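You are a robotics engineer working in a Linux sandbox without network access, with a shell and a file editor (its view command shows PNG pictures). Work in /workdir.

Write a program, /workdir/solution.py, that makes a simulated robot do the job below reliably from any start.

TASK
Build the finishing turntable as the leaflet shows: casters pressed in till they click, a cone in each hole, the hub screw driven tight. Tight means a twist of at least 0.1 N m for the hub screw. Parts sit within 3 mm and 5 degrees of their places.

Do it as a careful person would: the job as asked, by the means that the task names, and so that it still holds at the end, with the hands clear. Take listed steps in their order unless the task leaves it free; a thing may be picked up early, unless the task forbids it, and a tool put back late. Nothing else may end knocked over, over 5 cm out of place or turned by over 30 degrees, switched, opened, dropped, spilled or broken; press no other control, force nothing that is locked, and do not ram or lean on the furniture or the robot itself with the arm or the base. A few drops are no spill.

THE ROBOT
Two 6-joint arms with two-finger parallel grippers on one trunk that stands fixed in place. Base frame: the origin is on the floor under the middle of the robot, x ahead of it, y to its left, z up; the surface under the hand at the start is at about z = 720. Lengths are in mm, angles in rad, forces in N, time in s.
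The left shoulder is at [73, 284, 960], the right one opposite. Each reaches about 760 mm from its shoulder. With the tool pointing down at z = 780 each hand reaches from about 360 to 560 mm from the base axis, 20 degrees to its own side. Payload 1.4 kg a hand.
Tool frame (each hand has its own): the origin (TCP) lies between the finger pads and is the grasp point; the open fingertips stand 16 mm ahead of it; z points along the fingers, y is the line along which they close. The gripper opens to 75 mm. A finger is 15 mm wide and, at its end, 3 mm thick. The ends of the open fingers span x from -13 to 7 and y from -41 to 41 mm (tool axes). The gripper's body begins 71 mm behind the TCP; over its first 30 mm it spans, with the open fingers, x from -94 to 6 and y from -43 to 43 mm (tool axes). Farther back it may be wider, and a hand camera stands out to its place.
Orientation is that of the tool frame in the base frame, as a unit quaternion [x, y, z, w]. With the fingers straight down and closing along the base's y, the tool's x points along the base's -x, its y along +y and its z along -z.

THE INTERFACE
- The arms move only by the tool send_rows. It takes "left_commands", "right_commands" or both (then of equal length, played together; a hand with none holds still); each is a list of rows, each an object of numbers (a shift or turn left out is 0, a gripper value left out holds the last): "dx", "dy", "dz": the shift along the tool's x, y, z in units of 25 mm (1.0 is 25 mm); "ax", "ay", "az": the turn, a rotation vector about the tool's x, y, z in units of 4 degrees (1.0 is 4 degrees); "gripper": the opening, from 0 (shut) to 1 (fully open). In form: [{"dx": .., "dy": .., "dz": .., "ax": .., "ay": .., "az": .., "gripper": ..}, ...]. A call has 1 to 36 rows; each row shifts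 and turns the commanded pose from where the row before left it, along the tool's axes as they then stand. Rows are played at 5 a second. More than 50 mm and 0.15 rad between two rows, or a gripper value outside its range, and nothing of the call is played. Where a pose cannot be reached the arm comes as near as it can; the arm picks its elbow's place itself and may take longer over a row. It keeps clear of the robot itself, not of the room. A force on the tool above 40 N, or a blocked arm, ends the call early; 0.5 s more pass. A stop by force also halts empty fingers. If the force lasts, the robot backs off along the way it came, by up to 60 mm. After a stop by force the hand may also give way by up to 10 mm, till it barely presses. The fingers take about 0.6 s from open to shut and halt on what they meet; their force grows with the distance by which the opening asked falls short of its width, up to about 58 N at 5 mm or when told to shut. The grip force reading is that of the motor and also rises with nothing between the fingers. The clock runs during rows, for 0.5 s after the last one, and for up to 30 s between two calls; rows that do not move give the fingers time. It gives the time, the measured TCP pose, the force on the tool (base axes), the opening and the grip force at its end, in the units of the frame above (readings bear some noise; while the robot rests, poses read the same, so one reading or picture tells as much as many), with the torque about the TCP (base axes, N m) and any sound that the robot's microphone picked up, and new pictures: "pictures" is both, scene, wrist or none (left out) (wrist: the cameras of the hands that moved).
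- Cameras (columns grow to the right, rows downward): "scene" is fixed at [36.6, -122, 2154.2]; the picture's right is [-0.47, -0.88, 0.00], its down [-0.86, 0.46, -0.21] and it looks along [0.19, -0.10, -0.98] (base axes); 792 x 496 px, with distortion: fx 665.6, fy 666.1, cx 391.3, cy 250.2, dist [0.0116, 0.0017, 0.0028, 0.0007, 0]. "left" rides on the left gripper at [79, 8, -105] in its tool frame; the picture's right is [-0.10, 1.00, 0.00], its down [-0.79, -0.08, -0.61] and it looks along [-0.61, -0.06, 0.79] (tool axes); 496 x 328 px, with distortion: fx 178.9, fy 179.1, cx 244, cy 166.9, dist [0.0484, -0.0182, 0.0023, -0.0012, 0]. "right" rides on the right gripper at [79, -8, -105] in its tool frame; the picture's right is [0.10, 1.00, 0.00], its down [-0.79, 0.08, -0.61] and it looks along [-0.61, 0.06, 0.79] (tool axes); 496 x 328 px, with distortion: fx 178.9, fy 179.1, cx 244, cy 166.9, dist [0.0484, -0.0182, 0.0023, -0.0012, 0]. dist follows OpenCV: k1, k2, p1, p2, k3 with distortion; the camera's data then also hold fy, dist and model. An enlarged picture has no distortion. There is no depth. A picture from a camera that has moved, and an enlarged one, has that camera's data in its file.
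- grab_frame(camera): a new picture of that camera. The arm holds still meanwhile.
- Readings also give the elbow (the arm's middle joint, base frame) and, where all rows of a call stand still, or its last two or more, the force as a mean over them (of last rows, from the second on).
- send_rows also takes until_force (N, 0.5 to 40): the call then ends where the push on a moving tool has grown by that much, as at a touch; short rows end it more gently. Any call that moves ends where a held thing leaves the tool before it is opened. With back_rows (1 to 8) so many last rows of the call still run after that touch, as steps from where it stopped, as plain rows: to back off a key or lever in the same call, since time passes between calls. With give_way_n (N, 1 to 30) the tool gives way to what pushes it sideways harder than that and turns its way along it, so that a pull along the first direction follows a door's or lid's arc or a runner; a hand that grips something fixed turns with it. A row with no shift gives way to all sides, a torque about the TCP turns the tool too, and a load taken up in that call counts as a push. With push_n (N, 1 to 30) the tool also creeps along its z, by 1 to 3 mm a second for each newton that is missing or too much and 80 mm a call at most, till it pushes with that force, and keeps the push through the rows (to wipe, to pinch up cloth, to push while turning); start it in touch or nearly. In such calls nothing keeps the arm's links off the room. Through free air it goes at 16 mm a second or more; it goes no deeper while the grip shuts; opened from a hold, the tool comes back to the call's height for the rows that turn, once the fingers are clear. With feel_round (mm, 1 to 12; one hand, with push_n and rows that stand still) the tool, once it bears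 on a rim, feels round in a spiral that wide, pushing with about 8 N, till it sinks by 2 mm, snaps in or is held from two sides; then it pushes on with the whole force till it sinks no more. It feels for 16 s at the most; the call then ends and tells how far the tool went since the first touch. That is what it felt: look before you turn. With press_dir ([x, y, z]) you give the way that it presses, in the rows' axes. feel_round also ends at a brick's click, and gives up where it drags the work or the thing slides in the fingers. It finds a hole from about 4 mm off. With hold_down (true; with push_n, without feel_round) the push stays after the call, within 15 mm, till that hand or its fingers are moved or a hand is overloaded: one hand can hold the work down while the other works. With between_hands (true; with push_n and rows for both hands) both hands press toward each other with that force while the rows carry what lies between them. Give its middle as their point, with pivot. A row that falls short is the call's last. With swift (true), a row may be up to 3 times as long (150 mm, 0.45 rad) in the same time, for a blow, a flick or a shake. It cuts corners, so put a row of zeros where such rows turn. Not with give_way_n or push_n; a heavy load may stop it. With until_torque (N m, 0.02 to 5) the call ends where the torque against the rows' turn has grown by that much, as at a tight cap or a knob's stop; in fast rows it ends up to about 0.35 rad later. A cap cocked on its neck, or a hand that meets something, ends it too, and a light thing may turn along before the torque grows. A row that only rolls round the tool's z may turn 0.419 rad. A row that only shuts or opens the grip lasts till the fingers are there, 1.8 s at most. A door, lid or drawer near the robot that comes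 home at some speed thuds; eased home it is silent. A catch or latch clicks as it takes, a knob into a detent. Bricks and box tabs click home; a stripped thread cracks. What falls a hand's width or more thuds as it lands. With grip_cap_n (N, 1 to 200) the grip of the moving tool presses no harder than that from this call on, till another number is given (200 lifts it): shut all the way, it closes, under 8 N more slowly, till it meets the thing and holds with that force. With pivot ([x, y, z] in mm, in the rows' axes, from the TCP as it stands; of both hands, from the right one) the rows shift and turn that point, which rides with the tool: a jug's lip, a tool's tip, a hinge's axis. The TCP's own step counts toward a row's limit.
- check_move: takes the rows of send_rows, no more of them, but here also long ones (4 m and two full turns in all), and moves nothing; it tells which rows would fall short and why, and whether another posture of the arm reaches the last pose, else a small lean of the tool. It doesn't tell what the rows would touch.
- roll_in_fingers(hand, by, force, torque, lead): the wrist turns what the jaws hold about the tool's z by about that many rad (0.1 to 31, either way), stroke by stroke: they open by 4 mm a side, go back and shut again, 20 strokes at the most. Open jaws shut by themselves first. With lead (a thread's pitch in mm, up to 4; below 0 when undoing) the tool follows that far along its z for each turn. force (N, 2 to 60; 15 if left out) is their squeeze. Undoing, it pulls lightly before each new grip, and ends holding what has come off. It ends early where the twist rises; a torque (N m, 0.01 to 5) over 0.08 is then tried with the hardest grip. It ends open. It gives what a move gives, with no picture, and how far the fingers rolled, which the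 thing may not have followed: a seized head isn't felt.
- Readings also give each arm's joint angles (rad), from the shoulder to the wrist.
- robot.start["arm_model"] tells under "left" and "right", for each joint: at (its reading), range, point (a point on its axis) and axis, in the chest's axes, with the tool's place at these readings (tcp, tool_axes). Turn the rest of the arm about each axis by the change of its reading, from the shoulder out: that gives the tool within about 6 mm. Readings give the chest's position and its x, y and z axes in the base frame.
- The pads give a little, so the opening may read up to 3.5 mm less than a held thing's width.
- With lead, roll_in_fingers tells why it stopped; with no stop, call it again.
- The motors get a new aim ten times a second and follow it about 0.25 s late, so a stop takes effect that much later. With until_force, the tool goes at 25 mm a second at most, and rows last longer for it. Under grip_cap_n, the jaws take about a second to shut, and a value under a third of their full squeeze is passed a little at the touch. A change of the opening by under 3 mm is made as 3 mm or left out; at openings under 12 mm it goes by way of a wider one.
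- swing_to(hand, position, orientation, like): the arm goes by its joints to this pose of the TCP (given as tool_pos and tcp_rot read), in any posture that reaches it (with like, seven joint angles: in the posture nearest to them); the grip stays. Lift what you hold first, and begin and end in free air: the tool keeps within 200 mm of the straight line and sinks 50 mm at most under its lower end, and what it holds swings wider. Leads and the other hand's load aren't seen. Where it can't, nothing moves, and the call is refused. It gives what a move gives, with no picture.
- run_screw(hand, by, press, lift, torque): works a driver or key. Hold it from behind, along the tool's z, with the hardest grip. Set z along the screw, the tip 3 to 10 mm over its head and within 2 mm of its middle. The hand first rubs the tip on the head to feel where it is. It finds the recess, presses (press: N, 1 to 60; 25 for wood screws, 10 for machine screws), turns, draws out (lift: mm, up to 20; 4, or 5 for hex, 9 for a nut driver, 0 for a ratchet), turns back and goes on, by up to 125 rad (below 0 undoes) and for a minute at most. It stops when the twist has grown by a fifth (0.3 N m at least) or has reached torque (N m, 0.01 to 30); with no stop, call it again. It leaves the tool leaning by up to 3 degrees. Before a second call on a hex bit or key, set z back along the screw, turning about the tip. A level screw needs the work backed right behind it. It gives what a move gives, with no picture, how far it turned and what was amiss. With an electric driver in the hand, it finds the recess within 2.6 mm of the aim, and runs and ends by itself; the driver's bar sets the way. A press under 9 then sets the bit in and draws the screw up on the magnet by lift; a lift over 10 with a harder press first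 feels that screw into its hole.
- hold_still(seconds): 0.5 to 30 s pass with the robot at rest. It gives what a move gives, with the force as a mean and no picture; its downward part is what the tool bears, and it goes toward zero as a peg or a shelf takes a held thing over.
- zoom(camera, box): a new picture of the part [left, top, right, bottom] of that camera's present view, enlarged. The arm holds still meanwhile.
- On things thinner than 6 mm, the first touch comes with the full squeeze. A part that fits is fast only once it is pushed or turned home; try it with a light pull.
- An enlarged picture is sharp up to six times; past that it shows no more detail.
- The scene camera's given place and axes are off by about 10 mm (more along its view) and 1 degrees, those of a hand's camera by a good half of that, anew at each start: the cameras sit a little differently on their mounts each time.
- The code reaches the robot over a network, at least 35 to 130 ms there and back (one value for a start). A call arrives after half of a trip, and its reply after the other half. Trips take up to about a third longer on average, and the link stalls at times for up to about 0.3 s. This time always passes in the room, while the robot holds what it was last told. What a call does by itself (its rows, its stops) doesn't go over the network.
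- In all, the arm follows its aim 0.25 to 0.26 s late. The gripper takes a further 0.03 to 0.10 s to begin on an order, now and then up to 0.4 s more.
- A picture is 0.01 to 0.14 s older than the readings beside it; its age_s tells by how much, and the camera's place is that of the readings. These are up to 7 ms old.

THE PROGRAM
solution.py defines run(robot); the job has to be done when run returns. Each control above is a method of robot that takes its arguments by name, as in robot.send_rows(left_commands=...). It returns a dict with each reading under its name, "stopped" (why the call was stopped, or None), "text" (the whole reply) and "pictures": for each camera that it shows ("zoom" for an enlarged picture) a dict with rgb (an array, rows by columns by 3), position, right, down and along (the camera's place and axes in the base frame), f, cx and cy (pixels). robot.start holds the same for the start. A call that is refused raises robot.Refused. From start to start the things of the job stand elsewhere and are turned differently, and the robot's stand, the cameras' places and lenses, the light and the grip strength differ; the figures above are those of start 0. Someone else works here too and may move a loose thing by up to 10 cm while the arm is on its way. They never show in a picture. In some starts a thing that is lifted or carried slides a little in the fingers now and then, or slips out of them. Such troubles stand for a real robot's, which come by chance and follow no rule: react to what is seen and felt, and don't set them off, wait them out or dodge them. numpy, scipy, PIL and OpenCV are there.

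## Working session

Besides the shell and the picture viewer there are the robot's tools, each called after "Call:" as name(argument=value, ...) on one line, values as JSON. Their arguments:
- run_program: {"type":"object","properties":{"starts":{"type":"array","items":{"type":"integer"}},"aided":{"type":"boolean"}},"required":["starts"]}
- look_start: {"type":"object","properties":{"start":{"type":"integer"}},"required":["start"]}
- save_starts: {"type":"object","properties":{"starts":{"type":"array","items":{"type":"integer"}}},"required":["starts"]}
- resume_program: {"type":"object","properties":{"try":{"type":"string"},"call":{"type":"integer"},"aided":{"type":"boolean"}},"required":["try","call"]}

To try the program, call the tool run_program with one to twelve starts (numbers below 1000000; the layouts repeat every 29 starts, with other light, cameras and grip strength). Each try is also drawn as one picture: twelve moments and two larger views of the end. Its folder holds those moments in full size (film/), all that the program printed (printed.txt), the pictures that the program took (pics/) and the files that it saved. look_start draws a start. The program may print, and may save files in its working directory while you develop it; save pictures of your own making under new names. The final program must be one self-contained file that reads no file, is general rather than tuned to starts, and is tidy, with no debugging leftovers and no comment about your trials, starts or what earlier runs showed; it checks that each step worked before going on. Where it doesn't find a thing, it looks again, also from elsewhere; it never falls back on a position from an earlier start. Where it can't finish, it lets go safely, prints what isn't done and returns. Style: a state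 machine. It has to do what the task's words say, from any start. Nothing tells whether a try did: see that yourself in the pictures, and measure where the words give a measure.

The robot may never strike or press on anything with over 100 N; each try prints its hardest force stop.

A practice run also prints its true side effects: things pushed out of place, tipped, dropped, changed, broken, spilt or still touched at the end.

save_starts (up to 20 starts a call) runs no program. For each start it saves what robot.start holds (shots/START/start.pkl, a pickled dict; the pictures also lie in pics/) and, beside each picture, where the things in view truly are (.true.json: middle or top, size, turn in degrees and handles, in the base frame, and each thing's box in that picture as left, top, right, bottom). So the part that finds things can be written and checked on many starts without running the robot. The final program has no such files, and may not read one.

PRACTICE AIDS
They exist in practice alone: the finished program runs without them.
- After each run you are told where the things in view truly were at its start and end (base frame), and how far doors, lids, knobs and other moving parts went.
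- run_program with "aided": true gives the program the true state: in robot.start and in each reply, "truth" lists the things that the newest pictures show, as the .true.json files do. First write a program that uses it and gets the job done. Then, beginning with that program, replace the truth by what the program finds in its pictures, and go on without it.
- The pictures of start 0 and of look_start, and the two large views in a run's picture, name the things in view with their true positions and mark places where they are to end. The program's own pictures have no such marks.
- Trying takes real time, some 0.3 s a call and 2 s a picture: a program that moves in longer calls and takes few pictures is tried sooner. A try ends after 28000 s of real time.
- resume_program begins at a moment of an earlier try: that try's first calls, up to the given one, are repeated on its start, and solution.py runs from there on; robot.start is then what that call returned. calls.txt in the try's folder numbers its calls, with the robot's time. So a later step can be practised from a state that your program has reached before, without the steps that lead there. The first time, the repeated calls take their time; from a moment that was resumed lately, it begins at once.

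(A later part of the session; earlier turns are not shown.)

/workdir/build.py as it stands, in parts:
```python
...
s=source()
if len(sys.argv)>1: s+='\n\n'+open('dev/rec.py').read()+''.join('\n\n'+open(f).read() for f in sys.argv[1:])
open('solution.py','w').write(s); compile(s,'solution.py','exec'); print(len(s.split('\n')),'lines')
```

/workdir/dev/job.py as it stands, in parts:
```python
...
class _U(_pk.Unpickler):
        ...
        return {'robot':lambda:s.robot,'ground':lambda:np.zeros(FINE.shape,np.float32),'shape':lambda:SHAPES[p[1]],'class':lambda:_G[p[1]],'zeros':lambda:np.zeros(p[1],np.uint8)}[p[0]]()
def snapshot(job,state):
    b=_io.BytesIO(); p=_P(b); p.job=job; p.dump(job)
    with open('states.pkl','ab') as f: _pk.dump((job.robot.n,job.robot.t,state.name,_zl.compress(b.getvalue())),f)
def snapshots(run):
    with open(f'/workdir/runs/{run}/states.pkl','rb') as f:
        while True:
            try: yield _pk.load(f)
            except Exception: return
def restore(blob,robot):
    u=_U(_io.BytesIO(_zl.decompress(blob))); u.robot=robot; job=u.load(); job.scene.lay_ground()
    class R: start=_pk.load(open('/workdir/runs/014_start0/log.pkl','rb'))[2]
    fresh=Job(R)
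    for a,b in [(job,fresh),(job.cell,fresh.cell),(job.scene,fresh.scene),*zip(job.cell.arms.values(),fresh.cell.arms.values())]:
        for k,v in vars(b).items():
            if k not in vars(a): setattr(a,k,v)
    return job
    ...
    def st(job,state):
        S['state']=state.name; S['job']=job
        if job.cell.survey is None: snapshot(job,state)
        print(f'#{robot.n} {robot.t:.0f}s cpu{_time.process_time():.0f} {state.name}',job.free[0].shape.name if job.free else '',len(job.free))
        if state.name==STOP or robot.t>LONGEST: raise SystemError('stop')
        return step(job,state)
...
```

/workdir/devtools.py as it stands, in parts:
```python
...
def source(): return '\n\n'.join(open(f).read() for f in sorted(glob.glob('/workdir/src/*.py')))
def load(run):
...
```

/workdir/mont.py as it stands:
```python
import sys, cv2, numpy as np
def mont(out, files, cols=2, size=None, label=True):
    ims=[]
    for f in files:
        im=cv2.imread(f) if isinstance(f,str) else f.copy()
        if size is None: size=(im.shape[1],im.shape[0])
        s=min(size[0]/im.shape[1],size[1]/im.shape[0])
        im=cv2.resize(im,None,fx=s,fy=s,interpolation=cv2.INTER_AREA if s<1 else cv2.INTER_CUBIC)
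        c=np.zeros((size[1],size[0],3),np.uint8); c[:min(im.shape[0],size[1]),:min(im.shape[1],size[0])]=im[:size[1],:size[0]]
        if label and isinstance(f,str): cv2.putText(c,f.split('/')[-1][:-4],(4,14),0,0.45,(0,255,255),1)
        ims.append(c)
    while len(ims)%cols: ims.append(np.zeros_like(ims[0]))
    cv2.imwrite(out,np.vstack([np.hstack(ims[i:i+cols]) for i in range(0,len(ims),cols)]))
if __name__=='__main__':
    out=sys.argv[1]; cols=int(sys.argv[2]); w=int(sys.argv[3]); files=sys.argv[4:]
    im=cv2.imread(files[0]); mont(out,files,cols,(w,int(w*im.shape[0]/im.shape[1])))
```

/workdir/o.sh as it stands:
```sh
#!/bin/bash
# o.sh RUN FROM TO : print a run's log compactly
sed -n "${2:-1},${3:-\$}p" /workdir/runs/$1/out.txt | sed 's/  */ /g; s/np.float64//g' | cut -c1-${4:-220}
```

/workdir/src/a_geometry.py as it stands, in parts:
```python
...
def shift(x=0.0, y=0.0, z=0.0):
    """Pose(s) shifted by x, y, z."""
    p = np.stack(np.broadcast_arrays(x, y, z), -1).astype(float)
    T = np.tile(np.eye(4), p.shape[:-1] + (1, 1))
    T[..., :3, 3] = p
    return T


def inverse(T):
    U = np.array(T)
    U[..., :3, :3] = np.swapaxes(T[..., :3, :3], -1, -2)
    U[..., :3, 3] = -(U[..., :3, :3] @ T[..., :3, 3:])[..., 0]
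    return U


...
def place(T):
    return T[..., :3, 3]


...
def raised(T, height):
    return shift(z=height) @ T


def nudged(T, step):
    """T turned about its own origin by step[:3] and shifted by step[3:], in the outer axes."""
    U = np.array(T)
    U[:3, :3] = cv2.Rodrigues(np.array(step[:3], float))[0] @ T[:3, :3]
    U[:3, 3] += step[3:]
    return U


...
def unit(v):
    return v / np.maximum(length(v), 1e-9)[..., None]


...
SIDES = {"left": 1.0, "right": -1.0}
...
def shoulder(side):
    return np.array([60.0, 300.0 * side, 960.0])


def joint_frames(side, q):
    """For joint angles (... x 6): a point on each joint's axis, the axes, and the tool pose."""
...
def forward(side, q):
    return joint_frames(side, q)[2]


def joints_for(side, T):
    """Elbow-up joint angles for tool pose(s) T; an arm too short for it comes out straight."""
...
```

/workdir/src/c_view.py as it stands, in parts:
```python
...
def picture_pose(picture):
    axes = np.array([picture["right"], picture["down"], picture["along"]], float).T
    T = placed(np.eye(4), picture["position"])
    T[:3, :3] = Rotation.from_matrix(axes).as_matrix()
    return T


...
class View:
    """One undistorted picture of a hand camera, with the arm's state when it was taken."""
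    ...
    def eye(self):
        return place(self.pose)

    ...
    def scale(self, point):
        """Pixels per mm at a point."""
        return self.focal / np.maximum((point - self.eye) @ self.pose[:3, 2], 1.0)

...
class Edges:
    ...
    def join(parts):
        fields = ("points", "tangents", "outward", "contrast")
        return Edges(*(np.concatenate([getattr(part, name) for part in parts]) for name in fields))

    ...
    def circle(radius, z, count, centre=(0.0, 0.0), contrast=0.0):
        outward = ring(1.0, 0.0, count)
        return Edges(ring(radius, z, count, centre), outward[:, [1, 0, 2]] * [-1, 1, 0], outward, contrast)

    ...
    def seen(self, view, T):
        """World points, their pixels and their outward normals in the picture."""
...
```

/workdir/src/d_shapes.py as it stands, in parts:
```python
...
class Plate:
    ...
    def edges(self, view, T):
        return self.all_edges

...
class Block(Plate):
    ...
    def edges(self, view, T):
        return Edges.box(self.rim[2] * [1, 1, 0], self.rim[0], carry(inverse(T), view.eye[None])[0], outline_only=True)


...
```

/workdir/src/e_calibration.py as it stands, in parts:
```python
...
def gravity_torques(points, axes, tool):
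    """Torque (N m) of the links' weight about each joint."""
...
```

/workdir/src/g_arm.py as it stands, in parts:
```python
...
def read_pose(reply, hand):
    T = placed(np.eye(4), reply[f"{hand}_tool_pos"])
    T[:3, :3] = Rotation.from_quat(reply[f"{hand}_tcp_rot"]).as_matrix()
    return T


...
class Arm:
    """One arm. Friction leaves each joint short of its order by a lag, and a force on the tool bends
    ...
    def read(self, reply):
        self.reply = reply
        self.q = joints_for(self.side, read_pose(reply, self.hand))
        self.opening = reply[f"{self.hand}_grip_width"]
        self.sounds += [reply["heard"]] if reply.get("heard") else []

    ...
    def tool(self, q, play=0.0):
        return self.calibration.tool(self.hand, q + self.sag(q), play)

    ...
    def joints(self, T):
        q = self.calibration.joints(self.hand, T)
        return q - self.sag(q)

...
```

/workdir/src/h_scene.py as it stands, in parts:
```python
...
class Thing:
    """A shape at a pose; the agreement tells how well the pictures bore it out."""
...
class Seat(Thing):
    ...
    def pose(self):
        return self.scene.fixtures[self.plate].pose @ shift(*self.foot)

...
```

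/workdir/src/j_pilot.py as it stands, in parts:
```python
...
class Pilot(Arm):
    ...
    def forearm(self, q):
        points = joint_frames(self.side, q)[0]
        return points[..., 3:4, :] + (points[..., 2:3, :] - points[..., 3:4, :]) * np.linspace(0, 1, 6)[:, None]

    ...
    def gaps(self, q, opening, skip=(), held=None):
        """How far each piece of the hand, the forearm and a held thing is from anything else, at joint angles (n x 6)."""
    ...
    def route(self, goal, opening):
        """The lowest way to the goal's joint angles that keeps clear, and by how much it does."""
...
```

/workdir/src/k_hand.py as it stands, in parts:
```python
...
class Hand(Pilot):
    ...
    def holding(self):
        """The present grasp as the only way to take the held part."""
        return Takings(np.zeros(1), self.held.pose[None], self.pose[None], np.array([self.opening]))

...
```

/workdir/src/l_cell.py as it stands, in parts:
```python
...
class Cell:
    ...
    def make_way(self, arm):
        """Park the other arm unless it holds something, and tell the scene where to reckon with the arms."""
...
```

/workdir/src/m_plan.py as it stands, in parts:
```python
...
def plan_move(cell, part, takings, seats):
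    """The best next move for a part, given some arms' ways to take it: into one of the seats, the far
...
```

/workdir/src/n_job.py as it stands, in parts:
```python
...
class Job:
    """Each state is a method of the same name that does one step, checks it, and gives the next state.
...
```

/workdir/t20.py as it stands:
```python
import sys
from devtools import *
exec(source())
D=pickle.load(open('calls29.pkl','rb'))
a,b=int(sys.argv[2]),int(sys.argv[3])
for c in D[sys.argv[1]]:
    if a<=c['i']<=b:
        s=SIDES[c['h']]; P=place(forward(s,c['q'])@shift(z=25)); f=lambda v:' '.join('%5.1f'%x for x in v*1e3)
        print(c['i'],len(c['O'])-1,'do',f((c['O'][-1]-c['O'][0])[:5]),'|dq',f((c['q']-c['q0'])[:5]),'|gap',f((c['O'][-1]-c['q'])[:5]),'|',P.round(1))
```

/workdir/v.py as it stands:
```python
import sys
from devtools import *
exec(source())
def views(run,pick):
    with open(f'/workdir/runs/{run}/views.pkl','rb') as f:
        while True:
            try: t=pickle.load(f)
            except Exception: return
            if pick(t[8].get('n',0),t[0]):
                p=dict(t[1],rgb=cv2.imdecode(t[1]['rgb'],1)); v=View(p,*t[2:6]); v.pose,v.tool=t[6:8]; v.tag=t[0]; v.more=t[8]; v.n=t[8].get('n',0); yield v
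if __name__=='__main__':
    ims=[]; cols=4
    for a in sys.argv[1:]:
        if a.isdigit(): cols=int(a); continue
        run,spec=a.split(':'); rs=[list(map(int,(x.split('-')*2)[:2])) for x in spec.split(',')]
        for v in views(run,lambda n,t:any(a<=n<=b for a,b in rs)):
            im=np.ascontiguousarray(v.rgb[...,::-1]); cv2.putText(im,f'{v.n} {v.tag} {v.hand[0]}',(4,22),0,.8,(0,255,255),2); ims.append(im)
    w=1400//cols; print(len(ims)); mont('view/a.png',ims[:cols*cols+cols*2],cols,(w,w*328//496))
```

```bash
cd /workdir && cat > t21.py <<'E'
from devtools import *
exec(source())
f=open('runs/029_start1/log.pkl','rb'); S=pickle.load(f)[2]; h='right'; N=inverse(read_pose(S,h))@picture_pose(S['pictures'][h])
for i in range(1,120):
    n,k,r=pickle.load(f)
    if i<100: continue
    g=lambda v:' '.join('%6.1f'%x for x in v*1e3)
    if n=='zoom':
        p=r['pictures']['zoom']; T=picture_pose(p)@inverse(N); print(i,'pic ',g(joints_for(-1,T)),place(T).round(2),[a for a in r if a!='text'] if i==101 else '')
        if i==101: print({a:b for a,b in p.items() if a!='rgb'})
    else: print(i,'pose',g(joints_for(-1,read_pose(r,h))),r['right_tool_pos'],r['right_tcp_rot'],'J',g(np.delete(r['right_joint angles'],2)),place(forward(-1,np.delete(r['right_joint angles'],2))).round(1))
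E
python t21.py
```

```text
100 pose  504.4 1084.1 1005.4  888.9 1560.3  -35.3 [490.2, -62.3, 769.9] [-0.266, 0.96, 0.024, 0.078] J  504.0 1086.0 1002.0  892.0 1560.0  -37.0 [490.3 -62.5 769.8]
101 pic   504.7 1080.4 1012.0  885.9 1559.7  -34.1 [489.51 -62.31 770.07] ['stopped', '4.42 times; it has an f, cx and cy of its own', 'truth', 'pictures']
{'position': array([ 412.7, -118.9,  859.7]), 'right': array([-0.6 ,  0.8 , -0.01]), 'down': array([0.54, 0.41, 0.73]), 'along': array([ 0.59,  0.43, -0.68]), 'f': 791.4, 'cx': 264.4, 'cy': 223.8, 'age_s': 0.018}
102 pic   504.7 1080.4 1012.0  885.9 1559.7  -34.1 [489.51 -62.31 770.07] 
103 pose  504.0 1087.0 1000.6  892.2 1559.5  -14.7 [489.9, -61.5, 769.7] [-0.256, 0.963, 0.025, 0.077] J  504.0 1086.0 1002.0  890.0 1560.0  -14.0 [490.2 -61.4 769.8]
104 pose  504.5 1088.0  998.2  893.7 1560.5   -3.6 [489.8, -60.9, 769.8] [-0.251, 0.965, 0.025, 0.077] J  504.0 1086.0 1002.0  892.0 1560.0   -3.0 [489.5 -61.2 769.9]
105 pose  503.1 1086.3 1002.4  891.2 1560.3   -4.9 [489.8, -61.7, 769.6] [-0.251, 0.965, 0.025, 0.077] J  503.0 1086.0 1002.0  892.0 1559.0   -5.0 [489.7 -61.6 769.9]
106 pose  504.1 1087.2  999.9  892.3 1559.2    4.4 [489.6, -60.6, 769.8] [-0.247, 0.966, 0.026, 0.077] J  504.0 1087.0 1000.0  892.0 1560.0    5.0 [489.7 -60.7 769.9]
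107 pose  503.9 1087.9  998.0  893.8 1560.9    1.6 [489.9, -61.0, 769.9] [-0.248, 0.965, 0.025, 0.077] J  504.0 1087.0 1000.0  892.0 1560.0    0.0 [489.8 -60.9 769.9]
108 pose  503.5 1085.0 1003.8  888.5 1559.5    3.2 [489.9, -60.9, 769.9] [-0.247, 0.965, 0.026, 0.078] J  503.0 1087.0 1000.0  892.0 1560.0    3.0 [490.  -61.2 769.9]
109 pic   504.0 1083.0 1007.2  886.9 1559.5    5.2 [489.46 -60.74 770.  ] 
110 pic   504.0 1083.0 1007.2  886.9 1559.5    5.3 [489.46 -60.74 770.01] 
111 pose  503.2 1085.8 1002.5  889.0 1559.3    1.1 [490.1, -61.0, 769.8] [-0.248, 0.965, 0.026, 0.078] J  503.0 1087.0 1000.0  892.0 1559.0    2.0 [490.  -61.1 769.9]
112 pose  503.5 1087.6  999.1  891.2 1561.5    3.6 [490.3, -61.0, 769.8] [-0.247, 0.966, 0.025, 0.078] J  503.0 1087.0 1000.0  892.0 1560.0    3.0 [490.  -61.2 769.9]
113 pose  503.5 1087.6  999.1  891.2 1561.5    3.6 [490.3, -61.0, 769.8] [-0.247, 0.966, 0.025, 0.078] J  503.0 1087.0 1000.0  892.0 1560.0    3.0 [490.  -61.2 769.9]
114 pose  502.9 1087.2  999.8  890.3 1559.9    9.0 [490.3, -60.8, 769.8] [-0.244, 0.966, 0.026, 0.078] J  503.0 1087.0  998.0  892.0 1560.0    9.0 [490.4 -60.7 770.3]
115 pose  503.6 1087.1 1000.1  890.1 1560.1    9.7 [490.1, -60.5, 769.8] [-0.244, 0.966, 0.026, 0.078] J  504.0 1087.0  998.0  892.0 1560.0    9.0 [490.2 -60.2 770.3]
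116 pose  502.4 1087.5  999.2  890.7 1559.5    4.6 [490.5, -61.1, 769.8] [-0.246, 0.966, 0.026, 0.078] J  503.0 1087.0  998.0  892.0 1560.0    5.0 [490.5 -60.8 770.3]
117 pose  504.6 1088.5  998.9  890.5 1561.7    4.7 [490.1, -60.5, 769.4] [-0.247, 0.966, 0.025, 0.078] J  504.0 1089.0  998.0  892.0 1560.0    5.0 [489.9 -60.6 769.4]
118 pose  503.7 1092.3 1001.9  890.0 1562.0    3.7 [489.0, -61.7, 766.9] [-0.247, 0.966, 0.024, 0.075] J  504.0 1093.0  998.0  892.0 1562.0    5.0 [489.4 -61.2 767.5]
119 pose  505.2 1089.7 1002.1  890.0 1560.8    5.4 [488.9, -60.6, 768.1] [-0.247, 0.966, 0.025, 0.076] J  506.0 1091.0 1000.0  892.0 1560.0    5.0 [488.6 -60.2 768. ]
```

```bash
cd /workdir && cat > t22.py <<'E'
from devtools import *
import re
exec(source())
D=pickle.load(open('calls29.pkl','rb'))
rows=[]
for run,C in D.items():
    by={c['i']:c for c in C}; idx=[c['i'] for c in C]; k=0; last=None; shape=None
    for l in open(f'runs/{run}/out.txt'):
        m=re.match(r'#(\d+) .* (\w+) (\w+) (\d+)$',l.strip())
        if m and m[2]=='INSERT': k=0; shape=m[3]; first=int(m[1])
        m=re.match(r' +aim \d \((.*)\)',l)
        if m: last=np.array(m[1].split(),float)
        m=re.match(r' +peck (\w+) depth (\S+) #(\d+)',l)
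        if m:
            n=int(m[3]); j=n
            while j>first and not (j in by and len(by[j]['O'])==8): j-=1
            if j not in by or j-1<first: continue
            c=by[j]; s=SIDES[c['h']]; pc=[x for x in C if x['i']<j and x['h']==c['h']][-1]
            foot=lambda J:place(forward(s,J)@shift(z=27)); T=forward(s,c['J']); across=unit(T[:3,1]*[1,1,0]); ah=np.cross(across,[0,0,1])
            off=Job.PECKS[k]*(2.2 if shape=='platter' else 1.2); off=off[0]*ah+off[1]*across
            rad=unit((place(T)-shoulder(s))*[1,1,0]); R=np.array([rad,np.cross([0,0,1],rad),[0,0,1]])
            land=last+foot(c['J'])-foot(pc['J']); end=last+foot(by[n]['J'])-foot(pc['J'])
            rows.append((run,n,shape,k,m[1]=='True',R@land,R@(land+off),R@(end+off))); k+=1
for shape in ('caster','sleeve','cone','washer','screw','platter'):
    r=[x for x in rows if x[2]==shape and not (shape=='cone' and x[1]>1081 and x[0][-1]=='1') and not (shape=='cone' and x[1]>1513 and x[0][-1]=='5')]
    if not r: continue
    L=np.array([x[5] for x in r]); print(shape,len(r),'landing error (radial,tang,z) mean',L.mean(0),'sd',L.std(0))
    print('  in at ',' '.join('(%.1f %.1f>%.1f %.1f)'%(*x[6][:2],*x[7][:2]) for x in r if x[4])[:900])
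    print('  missed first two',' '.join('(%.1f %.1f %.1f)'%(*x[6],) for x in r if not x[4] and x[3]<2)[:900])
E
python t22.py
```

```text
caster 61 landing error (radial,tang,z) mean [ 0.54 -0.07 -0.32] sd [1.33 0.63 1.44]
  in at  (-0.9 0.1>-0.5 -0.2) (1.7 -0.1>1.3 0.6) (-0.1 -0.5>-0.3 -0.6) (-0.9 0.4>-0.9 0.4) (-0.3 -0.3>-0.8 0.0) (1.2 0.5>0.7 0.3) (-0.7 -0.2>-0.7 -0.2) (1.1 -0.1>-0.2 0.3) (0.0 0.8>0.4 0.3) (-1.1 0.1>-1.4 -0.4) (-2.0 -1.0>-0.8 -1.4) (-0.8 -0.4>0.4 -0.0) (0.1 -2.5>0.1 -2.0) (-0.4 0.7>-0.2 0.7) (2.3 0.4>2.4 0.4) (-0.2 -1.1>-0.2 1.0) (1.4 -0.7>1.8 -0.4) (2.2 1.0>2.6 0.5) (2.4 -0.8>2.4 -0.2)
  missed first two (0.8 -0.1 -1.2) (3.1 0.3 0.0) (2.6 -1.1 -0.0) (1.9 0.4 -0.3) (-1.3 -0.2 -0.5) (2.5 0.0 1.0) (1.2 -0.1 0.3) (1.3 0.2 1.0) (1.0 -0.1 1.6) (0.1 0.0 0.6) (1.2 -0.2 1.0) (3.4 -0.5 0.6) (-0.1 0.1 0.7) (1.2 -0.4 -0.5) (-2.4 0.1 0.8) (0.1 -0.0 1.0) (0.2 -0.0 0.9) (1.7 0.1 -0.1) (0.2 0.1 0.4) (0.0 -0.3 -1.0)
sleeve 10 landing error (radial,tang,z) mean [ 0.3   0.08 -1.15] sd [1.84 0.49 1.9 ]
  in at  (-0.8 -0.7>-0.4 0.6) (1.1 -0.7>0.9 -1.8) (1.4 0.0>0.9 0.2)
  missed first two (3.0 0.1 1.8) (0.7 0.8 -1.2) (-3.8 0.1 -0.4) (1.5 -0.8 0.5)
cone 20 landing error (radial,tang,z) mean [ 0.88 -0.2  -0.84] sd [1.92 0.53 1.92]
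  in at  (0.3 -0.4>0.3 -0.8) (0.9 0.2>0.4 -0.4) (0.1 0.2>0.2 0.1) (-0.2 -0.3>-1.7 0.2) (0.6 -0.0>-0.2 -0.3) (-1.4 -0.1>-0.9 0.8) (2.8 0.2>-1.0 -0.2) (1.1 0.0>1.3 0.0) (-0.5 -0.1>-1.0 4.9)
  missed first two (4.0 0.1 1.3) (0.4 -0.0 0.4) (-0.5 -0.2 -0.7) (0.8 -0.6 0.6) (1.0 -0.3 1.3) (0.6 1.1 -0.4) (-0.4 -0.1 0.2) (4.7 -1.5 1.7) (-1.5 -0.2 -2.3)
washer 20 landing error (radial,tang,z) mean [ 0.01 -0.03 -0.34] sd [1.48 0.52 2.62]
  in at  (-0.3 -0.7>5.3 1.8) (-0.6 -0.3>8.8 0.2) (-0.7 0.2>-2.1 0.2) (-0.5 0.6>0.7 -1.7)
  missed first two (3.0 -0.7 -1.8) (-0.9 0.4 -1.6) (0.1 -0.1 -0.4)
screw 21 landing error (radial,tang,z) mean [ 2.87 -1.24  0.87] sd [1.87 2.19 2.39]
  in at  (1.4 1.3>5.8 2.8) (-1.5 4.1>0.5 2.3) (1.6 -7.1>2.0 -8.8)
  missed first two (2.3 0.1 -1.0) (7.8 1.4 2.4) (1.8 -0.2 1.7) (4.4 -2.1 0.9)
platter 19 landing error (radial,tang,z) mean [ 0.57 -0.02 -0.55] sd [1.03 0.34 1.02]
  in at  (0.3 0.2>-0.3 -0.3) (-0.6 -0.1>-1.2 -0.5) (0.9 0.1>0.6 -0.5)
  missed first two (-0.0 0.2 -0.9) (1.2 -0.3 -0.6) (2.3 0.4 -0.5) (-0.3 0.2 1.7)
```

```bash
cd /workdir && cat > snap.py <<'E'
import sys
from devtools import *
exec(source()); exec(open('dev/rec.py').read()); exec(open('dev/job.py').read())
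class FakeRobot:
    Refused=KeyError; n=t=0; truth=None
def job_at(run,n,name=None):
    s=[s for s in snapshots(run) if s[0]>=n and name in (None,s[2])][0]; print('snapshot',s[:3]); return restore(s[3],FakeRobot())
def views(run,a,b=None):
    out=[]
    with open(f'/workdir/runs/{run}/views.pkl','rb') as f:
        while True:
            try: t=pickle.load(f)
            except Exception: break
            n=t[8].get('n',0)
            if n>(b or a): break
            if n>=a:
                p=dict(t[1],rgb=cv2.imdecode(t[1]['rgb'],1)); v=View(p,*t[2:6]); v.pose,v.tool=t[6:8]; v.tag=t[0]; v.more=t[8]; v.n=n; out.append(v)
    return out
def draw(v,things,k=1,col=(255,255,0)):
    im=cv2.resize(np.ascontiguousarray(v.rgb[...,::-1]),None,fx=k,fy=k)
    for t in things:
        if v.scale(t.middle)<50:
            for u in t.shape.edges(v,t.pose).seen(v,t.pose)[1]:
                if abs(u).max()<3000: cv2.circle(im,tuple(np.rint((u+.5)*k-.5).astype(int)),1,col,-1)
    cv2.putText(im,f'{v.n} {v.tag}',(4,22),0,.7,(0,255,255),2)
    return im
E
cat > t23.py <<'E'
exec(open('snap.py').read())
for run,n in (('029_start0',1060),('029_start3',215)):
    j=job_at(run,n,'CARRY'); a=j.arm; sc=j.scene
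    j.cell.make_way(a); part=Thing(a.held.shape,a.pose@a.held.pose); m=plan_move(j.cell,part,{a:a.holding()},j.seats)
    goal=a.joints(raised(m.setting,50)); path,spare=a.route(goal,a.opening); print(place(a.pose),place(m.setting),spare,a.q,goal)
    for q in [a.q,*path[::2]]:
        g=a.gaps(q[None],a.opening,held=a.held)[0]; print(place(a.tool(q)).round(),round(g.min()),g.argmin(),len(g),a.forearm(q)[[0,-1]].round().tolist())
    print(sc.wall,{k.name:place(t.pose).round() for k,t in sc.fixtures.items()})
E
python t23.py; python v.py 029_start1:262-275 029_start5:800-900 6; ./o.sh 029_start1 | grep -B3 -A3 'row 26'
```

```text
snapshot (1068, 1530.7, 'CARRY')
[ 584.88 -531.5   774.54] [ 301.51 -219.76  785.  ] -55.77623492380367 [-0.41  1.18  0.83  0.68  1.53 -0.01] [ 0.26 -0.06  2.51  0.32  1.3  -0.52]
[ 586. -530.  775.] 19 126 154 [[529.0, -504.0, 1012.0], [302.0, -405.0, 1060.0]]
[ 586. -527.  778.] 17 107 154 [[530.0, -501.0, 1015.0], [302.0, -404.0, 1062.0]]
[ 587. -508.  802.] -1 107 154 [[531.0, -484.0, 1038.0], [299.0, -393.0, 1078.0]]
[ 585. -469.  845.] -31 97 154 [[528.0, -451.0, 1082.0], [289.0, -374.0, 1105.0]]
[ 570. -416.  902.] -13 131 154 [[514.0, -405.0, 1138.0], [268.0, -348.0, 1139.0]]
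[ 537. -358.  962.] 29 40 154 [[483.0, -355.0, 1198.0], [234.0, -322.0, 1174.0]]
[ 487. -303. 1016.] 114 0 154 [[435.0, -309.0, 1252.0], [189.0, -303.0, 1201.0]]
[ 428. -262. 1057.] 163 153 154 [[379.0, -276.0, 1294.0], [140.0, -294.0, 1217.0]]
[ 371. -237. 1084.] 168 153 154 [[326.0, -257.0, 1321.0], [96.0, -294.0, 1223.0]]
[ 328. -225. 1098.] 167 114 154 [[286.0, -250.0, 1336.0], [65.0, -299.0, 1224.0]]
[ 304. -220. 1104.] 161 114 154 [[264.0, -247.0, 1342.0], [49.0, -303.0, 1222.0]]
[ 302. -220. 1100.] 156 114 154 [[261.0, -247.0, 1337.0], [44.0, -304.0, 1221.0]]
[ 302. -220. 1058.] 123 114 154 [[261.0, -247.0, 1296.0], [29.0, -308.0, 1219.0]]
[ 302. -220.  989.] 81 114 154 [[260.0, -247.0, 1227.0], [17.0, -311.0, 1216.0]]
[ 302. -220.  914.] 45 114 154 [[260.0, -247.0, 1151.0], [25.0, -309.0, 1218.0]]
[ 302. -220.  856.] 7 114 154 [[259.0, -247.0, 1094.0], [49.0, -303.0, 1222.0]]
[ 302. -220.  835.] 6 114 154 [[259.0, -247.0, 1072.0], [64.0, -299.0, 1224.0]]
-779.0 {'base': array([ 307., -283.,  720.]), 'caster tray': array([ 310., -461.,  720.]), 'cone tray': array([ 475., -462.,  720.]), 'driver block': array([ 600., -413.,  720.]), 'driver': array([ 600., -413.,  726.]), 'hub tray': array([290., -10., 720.]), 'platter': array([ 307., -283.,  755.])}
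snapshot (227, 356.1, 'CARRY')
[ 484.48 -290.08  776.58] [586.12  -1.01 758.38] -43.69235039351383 [0.01 0.56 2.03 0.01 1.51 0.  ] [0.52 1.21 0.65 0.72 1.58 0.11]
[ 485. -292.  778.] 30 122 170 [[400.0, -296.0, 1007.0], [220.0, -298.0, 1184.0]]
[ 484. -292.  782.] 34 122 170 [[399.0, -296.0, 1011.0], [217.0, -298.0, 1186.0]]
[ 474. -292.  813.] 60 117 170 [[390.0, -297.0, 1043.0], [192.0, -299.0, 1199.0]]
[ 457. -292.  871.] 111 114 170 [[373.0, -297.0, 1100.0], [149.0, -299.0, 1215.0]]
[ 435. -293.  944.] 115 114 170 [[352.0, -297.0, 1174.0], [105.0, -300.0, 1223.0]]
[ 412. -293. 1021.] 117 103 170 [[330.0, -298.0, 1251.0], [80.0, -300.0, 1224.0]]
[ 392. -293. 1088.] 117 103 170 [[311.0, -298.0, 1318.0], [77.0, -300.0, 1224.0]]
[ 378. -294. 1134.] 116 103 170 [[298.0, -299.0, 1364.0], [88.0, -300.0, 1224.0]]
[ 373. -294. 1150.] 116 103 170 [[294.0, -299.0, 1380.0], [96.0, -300.0, 1224.0]]
[ 386. -289. 1145.] 121 103 170 [[306.0, -295.0, 1375.0], [105.0, -299.0, 1223.0]]
[ 421. -272. 1129.] 136 103 170 [[341.0, -281.0, 1358.0], [131.0, -295.0, 1219.0]]
[ 470. -242. 1097.] 153 169 170 [[390.0, -255.0, 1327.0], [169.0, -285.0, 1208.0]]
[ 521. -196. 1049.] 90 124 170 [[441.0, -215.0, 1278.0], [211.0, -266.0, 1187.0]]
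[ 561. -140.  987.] 4 131 170 [[481.0, -165.0, 1217.0], [248.0, -240.0, 1155.0]]
[583. -84. 921.] -17 66 170 [[504.0, -115.0, 1151.0], [273.0, -211.0, 1119.0]]
[589. -39. 862.] -20 98 170 [[512.0, -74.0, 1093.0], [286.0, -187.0, 1085.0]]
[588. -11. 822.] 0 103 170 [[511.0, -49.0, 1053.0], [291.0, -171.0, 1061.0]]
[586.  -1. 808.] 9 103 170 [[510.0, -40.0, 1039.0], [291.0, -166.0, 1052.0]]
-483.0 {'base': array([538.,  36., 720.]), 'cone tray': array([ 476., -160.,  720.]), 'platter': array([484., 328., 720.]), 'caster tray': array([ 311., -159.,  720.]), 'driver block': array([ 601., -111.,  720.]), 'driver': array([ 601., -111.,  727.]), 'hub tray': array([288., 291., 720.])}
31
 HEARD snap #263
#265 394s cpu78 CHOOSE caster 15
#265 394s cpu78 EXAMINE caster 15
EXAMINE: the right arm was stopped: stopped in row 26 (right hand): the arm was blocked; the commanded pose is now the measured one
#268 406s cpu78 RECOVER caster 15
#274 414s cpu78 CHOOSE caster 15
#274 414s cpu78 EXAMINE caster 15
```

View /workdir/view/a.png

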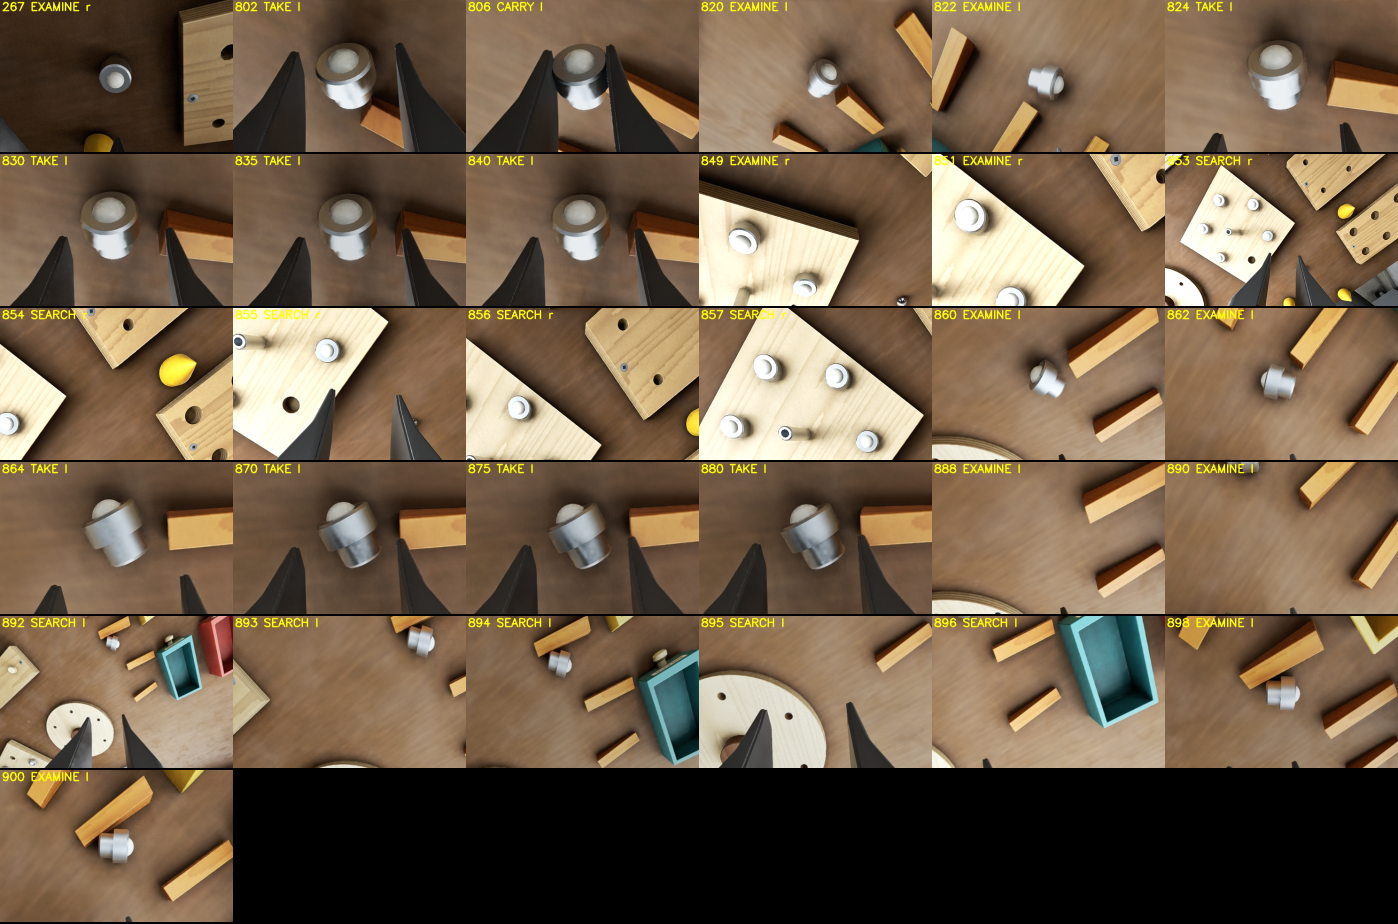

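```bash
cd /workdir && cat > t24.py <<'E'
from devtools import *
exec(source())
for run in ('029_start1','029_start5'):
    f=open(f'runs/{run}/log.pkl','rb'); i=-1; cmd={}; prev={}
    while True:
        try: n,k,r=pickle.load(f)
        except Exception: break
        i+=1
        if isinstance(r,str) or n=='start': continue
        if n=='swing_to': h=k['hand']; cmd[h]=forward(SIDES[h],np.delete(k['like'],2))
        if n=='send_rows':
            h='left' if 'left_commands' in k else 'right'; O=[cmd[h]]
            for row in k[h+'_commands']: O.append(O[-1]@nudged(np.eye(4),np.r_[np.radians([row.get(a,0)*4 for a in('ax','ay','az')]),[row.get(a,0)*25 for a in('dx','dy','dz')]]))
            cmd[h]=O[-1]
            if r['stopped']:
                print(run,i,r['stopped'][:70],len(O)-1,'force',r[h+'_contact_force'],'pos',r[h+'_tool_pos'],'J',r[h+'_joint angles'],'\n  prev',prev[h])
                row=int(r['stopped'].split()[3]); Q=joints_for(SIDES[h],np.array(O))
                for j in sorted({0,*range(max(row-3,0),min(row+2,len(O))),len(O)-1}): print('   ',j,Q[j].round(3),place(O[j]).round())
            prev[h]=r[h+'_joint angles']
E
python t24.py
```

```text
029_start1 268 stopped in row 26 (right hand): the arm was blocked; the commanded pos 27 force [-2.1, 0.7, -1.1] pos [494.7, -472.1, 801.5] J [-0.49, 1.054, 0.0, 0.97, 1.182, 1.496, 1.185] 
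  prev [-0.297, 0.885, 0.0, 1.278, 0.733, 1.578, 0.0]
    0 [-0.3   0.92  1.27  0.73  1.56 -0.01] [ 514. -441.  784.]
    23 [-0.51  1.07  0.91  1.23  1.48  1.2 ] [ 496. -479.  810.]
    24 [-0.51  1.09  0.95  1.16  1.48  1.2 ] [ 495. -479.  787.]
    25 [-0.51  1.11  0.97  1.13  1.48  1.17] [ 494. -479.  775.]
    26 [-0.51  1.11  0.97  1.13  1.48  1.17] [ 494. -479.  775.]
    27 [-0.51  1.11  0.97  1.13  1.48  1.17] [ 494. -479.  775.]
029_start1 4646 stopped in row 4 (left hand): the arm was blocked; the commanded pose  4 force [3.1, -1.2, 1.3] pos [438.0, -94.9, 816.4] J [0.541, 1.393, 0.0, 0.504, 1.269, 0.843, 1.587] 
  prev [0.545, 1.36, 0.0, 0.511, 1.248, 0.874, 1.585]
    0 [0.55 1.33 0.53 1.21 0.9  1.58] [ 450. -100.  836.]
    1 [0.55 1.33 0.55 1.2  0.9  1.58] [450. -99. 832.]
    2 [0.55 1.33 0.54 1.2  0.9  1.58] [ 450. -100.  833.]
    3 [0.55 1.33 0.54 1.2  0.9  1.58] [ 450. -100.  833.]
    4 [0.55 1.33 0.54 1.2  0.9  1.58] [ 450. -100.  833.]
029_start5 911 stopped in row 6 (left hand): the held thing left the tool; the comman 6 force [-0.8, -0.5, -1.6] pos [371.2, 543.5, 776.5] J [-0.51, 1.115, 0.0, 1.061, 1.23, 1.96, 0.061] 
  prev [-0.511, 1.178, 0.0, 1.08, 1.152, 1.965, 0.061]
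    0 [-0.51  1.21  1.09  1.13  1.95  0.06] [364. 539. 727.]
    3 [-0.51  1.09  1.06  1.22  1.95  0.06] [376. 546. 782.]
    4 [-0.51  1.08  1.06  1.23  1.95  0.06] [376. 546. 790.]
    5 [-0.51  1.08  1.06  1.23  1.95  0.06] [376. 546. 790.]
    6 [-0.51  1.08  1.06  1.23  1.95  0.06] [376. 546. 790.]
029_start5 1859 stopped in row 8 (right hand): the arm was blocked; the commanded pose 8 force [-0.9, -0.9, 4.3] pos [545.9, 55.3, 793.8] J [0.637, 1.278, 0.0, 0.578, 0.785, 1.574, -0.054] 
  prev [0.642, 1.086, 0.0, 1.012, 0.403, 1.588, -0.056]
    0 [ 0.64  1.09  0.99  0.42  1.59 -0.06] [548.  58. 797.]
    5 [ 0.63  1.4   0.5   0.95  1.56 -0.04] [511.  27. 738.]
    6 [ 0.63  1.45  0.5   1.03  1.56 -0.04] [487.  10. 714.]
    7 [ 0.63  1.45  0.5   1.03  1.56 -0.04] [487.  10. 714.]
    8 [ 0.63  1.45  0.5   1.03  1.56 -0.04] [487.  10. 714.]
029_start5 5435 stopped in row 7 (right hand): the arm was blocked; the commanded pose 7 force [0.0, -0.4, 4.5] pos [465.0, 177.4, 796.0] J [0.899, 1.346, 0.0, 0.461, 0.789, 1.525, -0.672] 
  prev [0.902, 1.337, 0.0, 0.457, 0.752, 1.531, -0.648]
    0 [ 0.9   1.33  0.5   0.73  1.53 -0.65] [469. 183. 798.]
    4 [ 0.89  1.47  0.5   0.94  1.51 -0.67] [424. 117. 702.]
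    5 [ 0.88  1.48  0.5   0.96  1.51 -0.67] [422. 112. 700.]
    6 [ 0.88  1.48  0.5   0.96  1.51 -0.67] [422. 112. 700.]
    7 [ 0.88  1.48  0.5   0.96  1.51 -0.67] [422. 112. 700.]
```

```bash
cd /workdir && python v.py 029_start5:1540-1546,1690-1692,2000-2003 029_start1:3940-3950,3965-3967,4040-4066,4440-4462,4500-4503,5185-5196 7; awk '/^#3933 /{p=1} /^#4070 /{p=0} p' runs/029_start1/out.txt | grep  'aim\|peck\|held\|^#' | sed 's/  */ /g' | tr '\n' '|' | sed 's/| peck/\n peck/g' | cut -c1-320 | head -8
```

```text
23
#3933 5227s cpu274 CHOOSE washer 2|#3933 5227s cpu274 EXAMINE washer 2|#3938 5242s cpu277 TAKE washer 2|#3946 5259s cpu278 CARRY washer 2| held 0.74 (-3.7 0.0 10.3) lean 10.6 0.5 h 8.2 w 33.0|#3950 5269s cpu278 INSERT washer 2| held 0.76 (-3.6 0.1 10.4) lean 10.1 0.8 h 7.8 w 33.0| aim 6 (1.0 -0.3 2.6) tilt 0.6| held 0.
 peck True depth -8.3 #3964| held 0.78 (-3.5 0.1 10.3) lean 11.1 1.0 h 7.7 w 33.0| aim 2 (0.1 -0.7 1.8) tilt 0.7| held 0.77 (-3.5 0.1 10.3) lean 11.2 1.0 h 7.7 w 33.0| aim 0 (0.2 -0.6 1.6) tilt 0.7
 peck False depth -15.6 #3976| held 0.76 (-3.5 0.1 10.3) lean 11.0 1.1 h 7.7 w 33.0| aim 2 (0.9 -0.8 3.1) tilt 0.3| held 0.78 (-3.5 0.1 10.3) lean 11.0 1.1 h 7.7 w 33.0| aim 4 (0.6 -0.2 2.6) tilt 0.4| held 0.77 (-3.5 0.1 10.3) lean 11.0 1.1 h 7.7 w 33.0| aim 0 (0.5 -0.5 3.1) tilt 0.4
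 peck True depth -13.1 #3992| held 0.79 (-3.5 0.1 10.3) lean 11.0 1.2 h 7.7 w 33.0| aim 5 (0.1 -1.0 2.2) tilt 0.6| held 0.75 (-3.5 0.1 10.3) lean 11.0 1.0 h 7.7 w 33.0| aim 6 (0.2 0.9 1.5) tilt 0.7| held 0.75 (-3.5 0.1 10.3) lean 11.1 1.0 h 7.7 w 33.0| aim 6 (1.3 0.4 7.9) tilt 1.5
 peck False depth -7.8 #4023| held 0.80 (-3.3 0.1 10.2) lean 13.8 0.9 h 7.7 w 33.0| aim 6 (-4.9 7.0 3.5) tilt 6.7| held 0.79 (-3.4 0.1 10.2) lean 14.1 0.7 h 8.0 w 33.0| aim 6 (0.2 -1.5 11.0) tilt 5.6| held 0.81 (-3.4 0.0 10.2) lean 13.7 0.8 h 7.9 w 33.0| aim 6 (-0.6 2.0 -1.9) tilt 4.0
 peck True depth 3.0 #4051|#4055 5394s cpu281 CHECK washer 2|#4063 5422s cpu283 RECOVER washer 2|#4065 5425s cpu283 CHECK washer 2|#4072 5440s cpu283 EXAMINE washer 2|#4076 5449s cpu287 TAKE washer 2|#4084 5467s cpu287 CARRY washer 2| held 0.83 (-2.8 0.1 11.4) lean -8.5 3.0 h 5.5 w 32.8|#4087 5470s cpu288 INSERT washer
 peck False depth 0.7 #4098| held 0.87 (-1.5 -0.0 11.3) lean -9.7 3.1 h 4.2 w 32.8| aim 5 (1.0 0.6 2.5) tilt 0.6| held 0.83 (-1.5 -0.0 11.3) lean -9.8 3.1 h 4.1 w 32.8| aim 0 (1.3 0.5 2.5) tilt 0.8
 peck False depth 0.6 #4111| held 0.86 (-1.5 -0.0 11.3) lean -9.9 3.2 h 4.1 w 32.8| aim 6 (0.8 0.5 1.8) tilt 0.7| held 0.84 (-1.5 0.0 11.3) lean -9.9 3.1 h 4.2 w 32.8| aim 2 (0.9 -0.0 1.5) tilt 0.9| held 0.84 (-1.5 0.0 11.3) lean -9.9 3.1 h 4.2 w 32.8| aim 0 (0.9 0.1 1.5) tilt 0.8
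```

View /workdir/view/a.png

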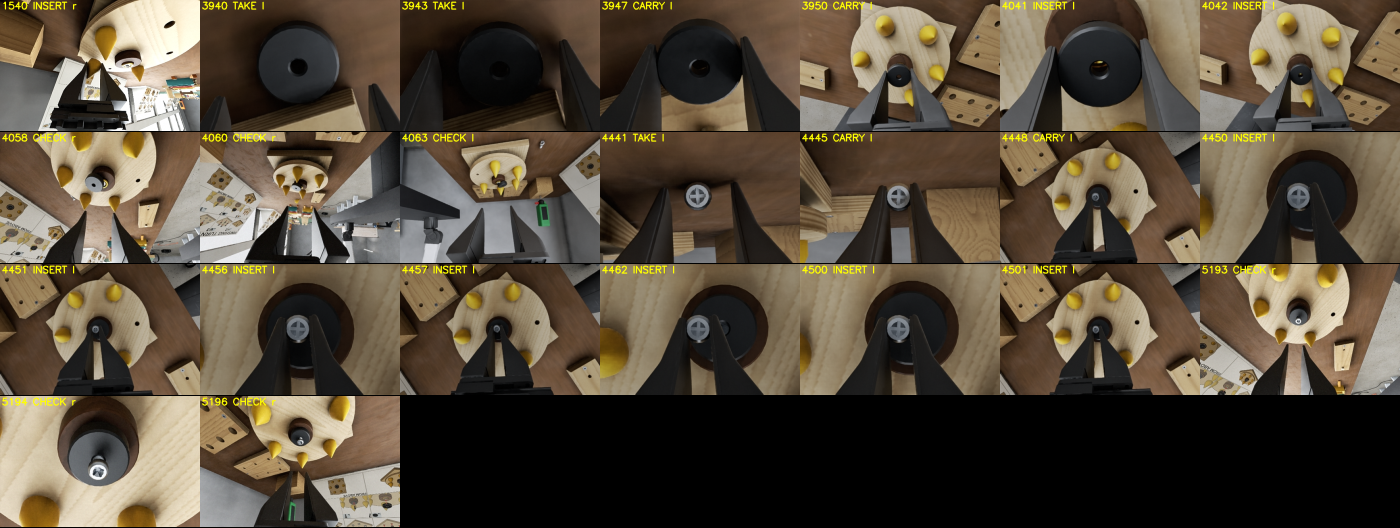

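```bash
cd /workdir && sed -i "s/P=place(forward(s,c\['q'\])/c['q']=c['J']; c['q0']=last.get(c['h'],c['q0']); last[c['h']]=c['J']; P=place(forward(s,c['q'])/; s/^a,b=/last={}; a,b=/" t20.py && python t20.py 029_start1 3959 3978 | cut -c1-150; python - <<'E'
from devtools import *
exec(source())
D=pickle.load(open('/workdir/calls29.pkl','rb'))
print([c['J'] for c in D['029_start1'] if c['i'] in (3960,3961)])
# stats of single creeps for J4, J5, J1
for k in (0,1,2,3,4):
    R=[]
    for run,C in D.items():
        last={}
        for c in C:
            p=last.get(c['h']); last[c['h']]=c
            if p is None or len(c['O'])!=5 or abs(c['O'][-1]-c['O'][-2]).max()>1e-6 or c['i']-p['i']>3: continue
            kick=c['O'][1]-c['O'][2]
            if abs(kick[k])<1e-3: continue
            s=np.sign(kick[k]); lag=abs(kick[k])/0.3; q=p['J']; w=gravity_torques(*joint_frames(SIDES[c['h']],q)); st=-Arm.DROOP*w
            gap=(c['O'][0]-q-st)[k]; ready=gap*s>0.55*lag; start=q[k]+st[k]+(np.clip(gap,-1.7*lag,1.7*lag) if ready else 0.8*lag*s)
            R.append((ready,(c['O'][-1][k]-start)*s,(c['J']-q)[k]*s,(c['O'][-1]-c['J']-st)[k]*s,lag))
    R=np.array(R)*[1,1e3,1e3,1e3,1e3]
    for ready in (0,1):
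        t=''
        for lo,hi in ((0,3),(3,6),(6,12),(12,60)):
            m=R[(R[:,0]==ready)&(R[:,1]>lo)&(R[:,1]<=hi)]
            if len(m)>3: e=m[:,2]-m[:,1]; t+=f' | {lo}-{hi} n{len(m)} err {np.median(e):.1f}±{1.48*np.median(abs(e-np.median(e))):.1f} gap/lag {np.median(m[:,3]/m[:,4]):.2f}'
        print('J',k+1,'taut' if ready else 'slack',t)
E
```

```text
3959 4 do  -0.0   0.0   0.0  -0.0   0.0 |dq  -0.6   1.0  -3.5   1.4   2.4 |gap  10.5 -34.4  19.3  -6.3   8.2 | [ 438.4 -109.2  786.9]
3962 7 do  -0.0  56.1  -0.0  -0.0   0.0 |dq   2.0  12.0  -5.0   2.0   0.0 |gap   8.5   9.7  24.3  -8.3   8.2 | [ 436.9 -109.   781.9]
3963 4 do   0.0  21.2   9.9  10.4 -19.7 |dq   0.0   2.0   7.0   0.0   0.0 |gap   8.5  28.9  27.2   2.1 -11.5 | [ 435.6 -107.2  778.9]
3964 2 do  -9.0 -35.3 -29.1  -4.0  11.3 |dq  -5.0  -5.0 -32.0   7.0   2.0 |gap   4.6  -1.4  30.1  -8.8  -2.2 | [ 442.4 -111.4  790.6]
3965 7 do   6.8  70.5 -82.9  25.6  29.6 |dq   3.0  43.0 -54.0   9.0  15.0 |gap   8.4  26.1   1.2   7.8  12.4 | [ 446.  -114.6  783.9]
3966 2 do  -7.7 -29.2 -10.3  -3.1 -11.0 |dq  -3.0   4.0 -80.0  31.0   2.0 |gap   3.7  -7.1  70.9 -26.3  -0.6 | [ 454.4 -122.8  804.3]
3967 7 do  13.7 -88.6 104.7 -26.9 -18.2 |dq   5.0 -61.0 155.0 -37.0  -9.0 |gap  12.4 -34.7  20.7 -16.2  -9.8 | [ 439.1 -108.9  792.4]
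3970 4 do  -0.0   0.0  14.8 -18.9 -10.1 |dq   0.0   1.0  21.0 -21.0 -12.0 |gap  12.4 -35.7  14.4 -14.1  -8.0 | [ 437.1 -109.9  785.8]
3971 4 do  -0.0  -1.6   0.0  -0.0  22.8 |dq   0.0   0.0  -3.0   0.0   4.0 |gap  12.4 -37.3  17.4 -14.1  10.9 | [ 438.1 -110.1  786.9]
3974 7 do   0.0  61.6  -0.0  -0.0   0.0 |dq   2.0  16.0 -16.0  -3.0   5.0 |gap  10.4   8.3  33.4 -11.1   5.9 | [ 439.4 -112.3  783.5]
3975 4 do   0.0  21.4  10.0  11.5 -19.9 |dq   1.0   2.0   2.0   0.0   2.0 |gap   9.4  27.7  41.5   0.4 -16.1 | [ 438.8 -111.7  782. ]
3976 2 do  -8.9 -33.9 -47.1   1.7  16.1 |dq  -5.0  -5.0 -49.0  19.0   3.0 |gap   5.4  -1.3  43.4 -16.9  -3.0 | [ 446.6 -116.9  798.5]
3977 6 do  11.3 -51.5  29.0   1.3  22.0 |dq   5.0  -9.0  56.0   2.0   7.0 |gap  11.7 -43.8  16.3 -17.6  12.1 | [ 437.4 -106.5  787.4]
[]
J 1 slack 
J 1 taut  | 0-3 n80 err -1.4±1.5 gap/lag 1.84 | 3-6 n153 err -3.8±1.5 gap/lag 2.14 | 6-12 n75 err -6.2±1.8 gap/lag 2.48 | 12-60 n16 err -6.7±6.5 gap/lag 2.51
J 2 slack  | 0-3 n37 err 0.3±1.6 gap/lag 0.79 | 3-6 n131 err -1.7±2.2 gap/lag 0.87 | 6-12 n178 err -4.4±3.1 gap/lag 0.98 | 12-60 n72 err -7.4±8.4 gap/lag 1.14
J 2 taut  | 0-3 n274 err -1.3±1.9 gap/lag 1.19 | 3-6 n558 err -3.5±2.3 gap/lag 1.33 | 6-12 n726 err -7.0±3.0 gap/lag 1.93 | 12-60 n272 err -0.1±8.9 gap/lag 1.31
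J 3 slack  | 0-3 n8 err -1.5±1.6 gap/lag 0.91 | 3-6 n11 err 1.1±8.2 gap/lag 0.73 | 6-12 n12 err -2.4±7.7 gap/lag 0.98
J 3 taut  | 0-3 n260 err -1.4±1.8 gap/lag 1.42 | 3-6 n375 err -3.8±2.1 gap/lag 1.85 | 6-12 n504 err -8.0±3.2 gap/lag 2.26 | 12-60 n319 err -14.2±4.4 gap/lag 2.73
J 4 slack  | 0-3 n56 err 0.5±3.1 gap/lag 0.76 | 3-6 n125 err -1.2±4.4 gap/lag 0.91 | 6-12 n242 err -4.0±5.6 gap/lag 1.12 | 12-60 n217 err -5.3±11.6 gap/lag 1.24
J 4 taut  | 0-3 n261 err -0.7±2.5 gap/lag 1.19 | 3-6 n443 err -2.4±4.1 gap/lag 1.50 | 6-12 n647 err -5.2±5.7 gap/lag 1.90 | 12-60 n594 err -13.5±17.2 gap/lag 2.66
J 5 slack  | 0-3 n29 err -0.3±1.6 gap/lag 0.82 | 3-6 n75 err -1.5±2.3 gap/lag 0.90 | 6-12 n95 err -2.6±3.5 gap/lag 1.00 | 12-60 n38 err -5.7±6.4 gap/lag 1.23
J 5 taut  | 0-3 n393 err -0.7±1.9 gap/lag 1.23 | 3-6 n523 err -1.9±2.5 gap/lag 1.34 | 6-12 n365 err -4.8±4.3 gap/lag 1.74 | 12-60 n234 err -9.6±8.9 gap/lag 2.24
```

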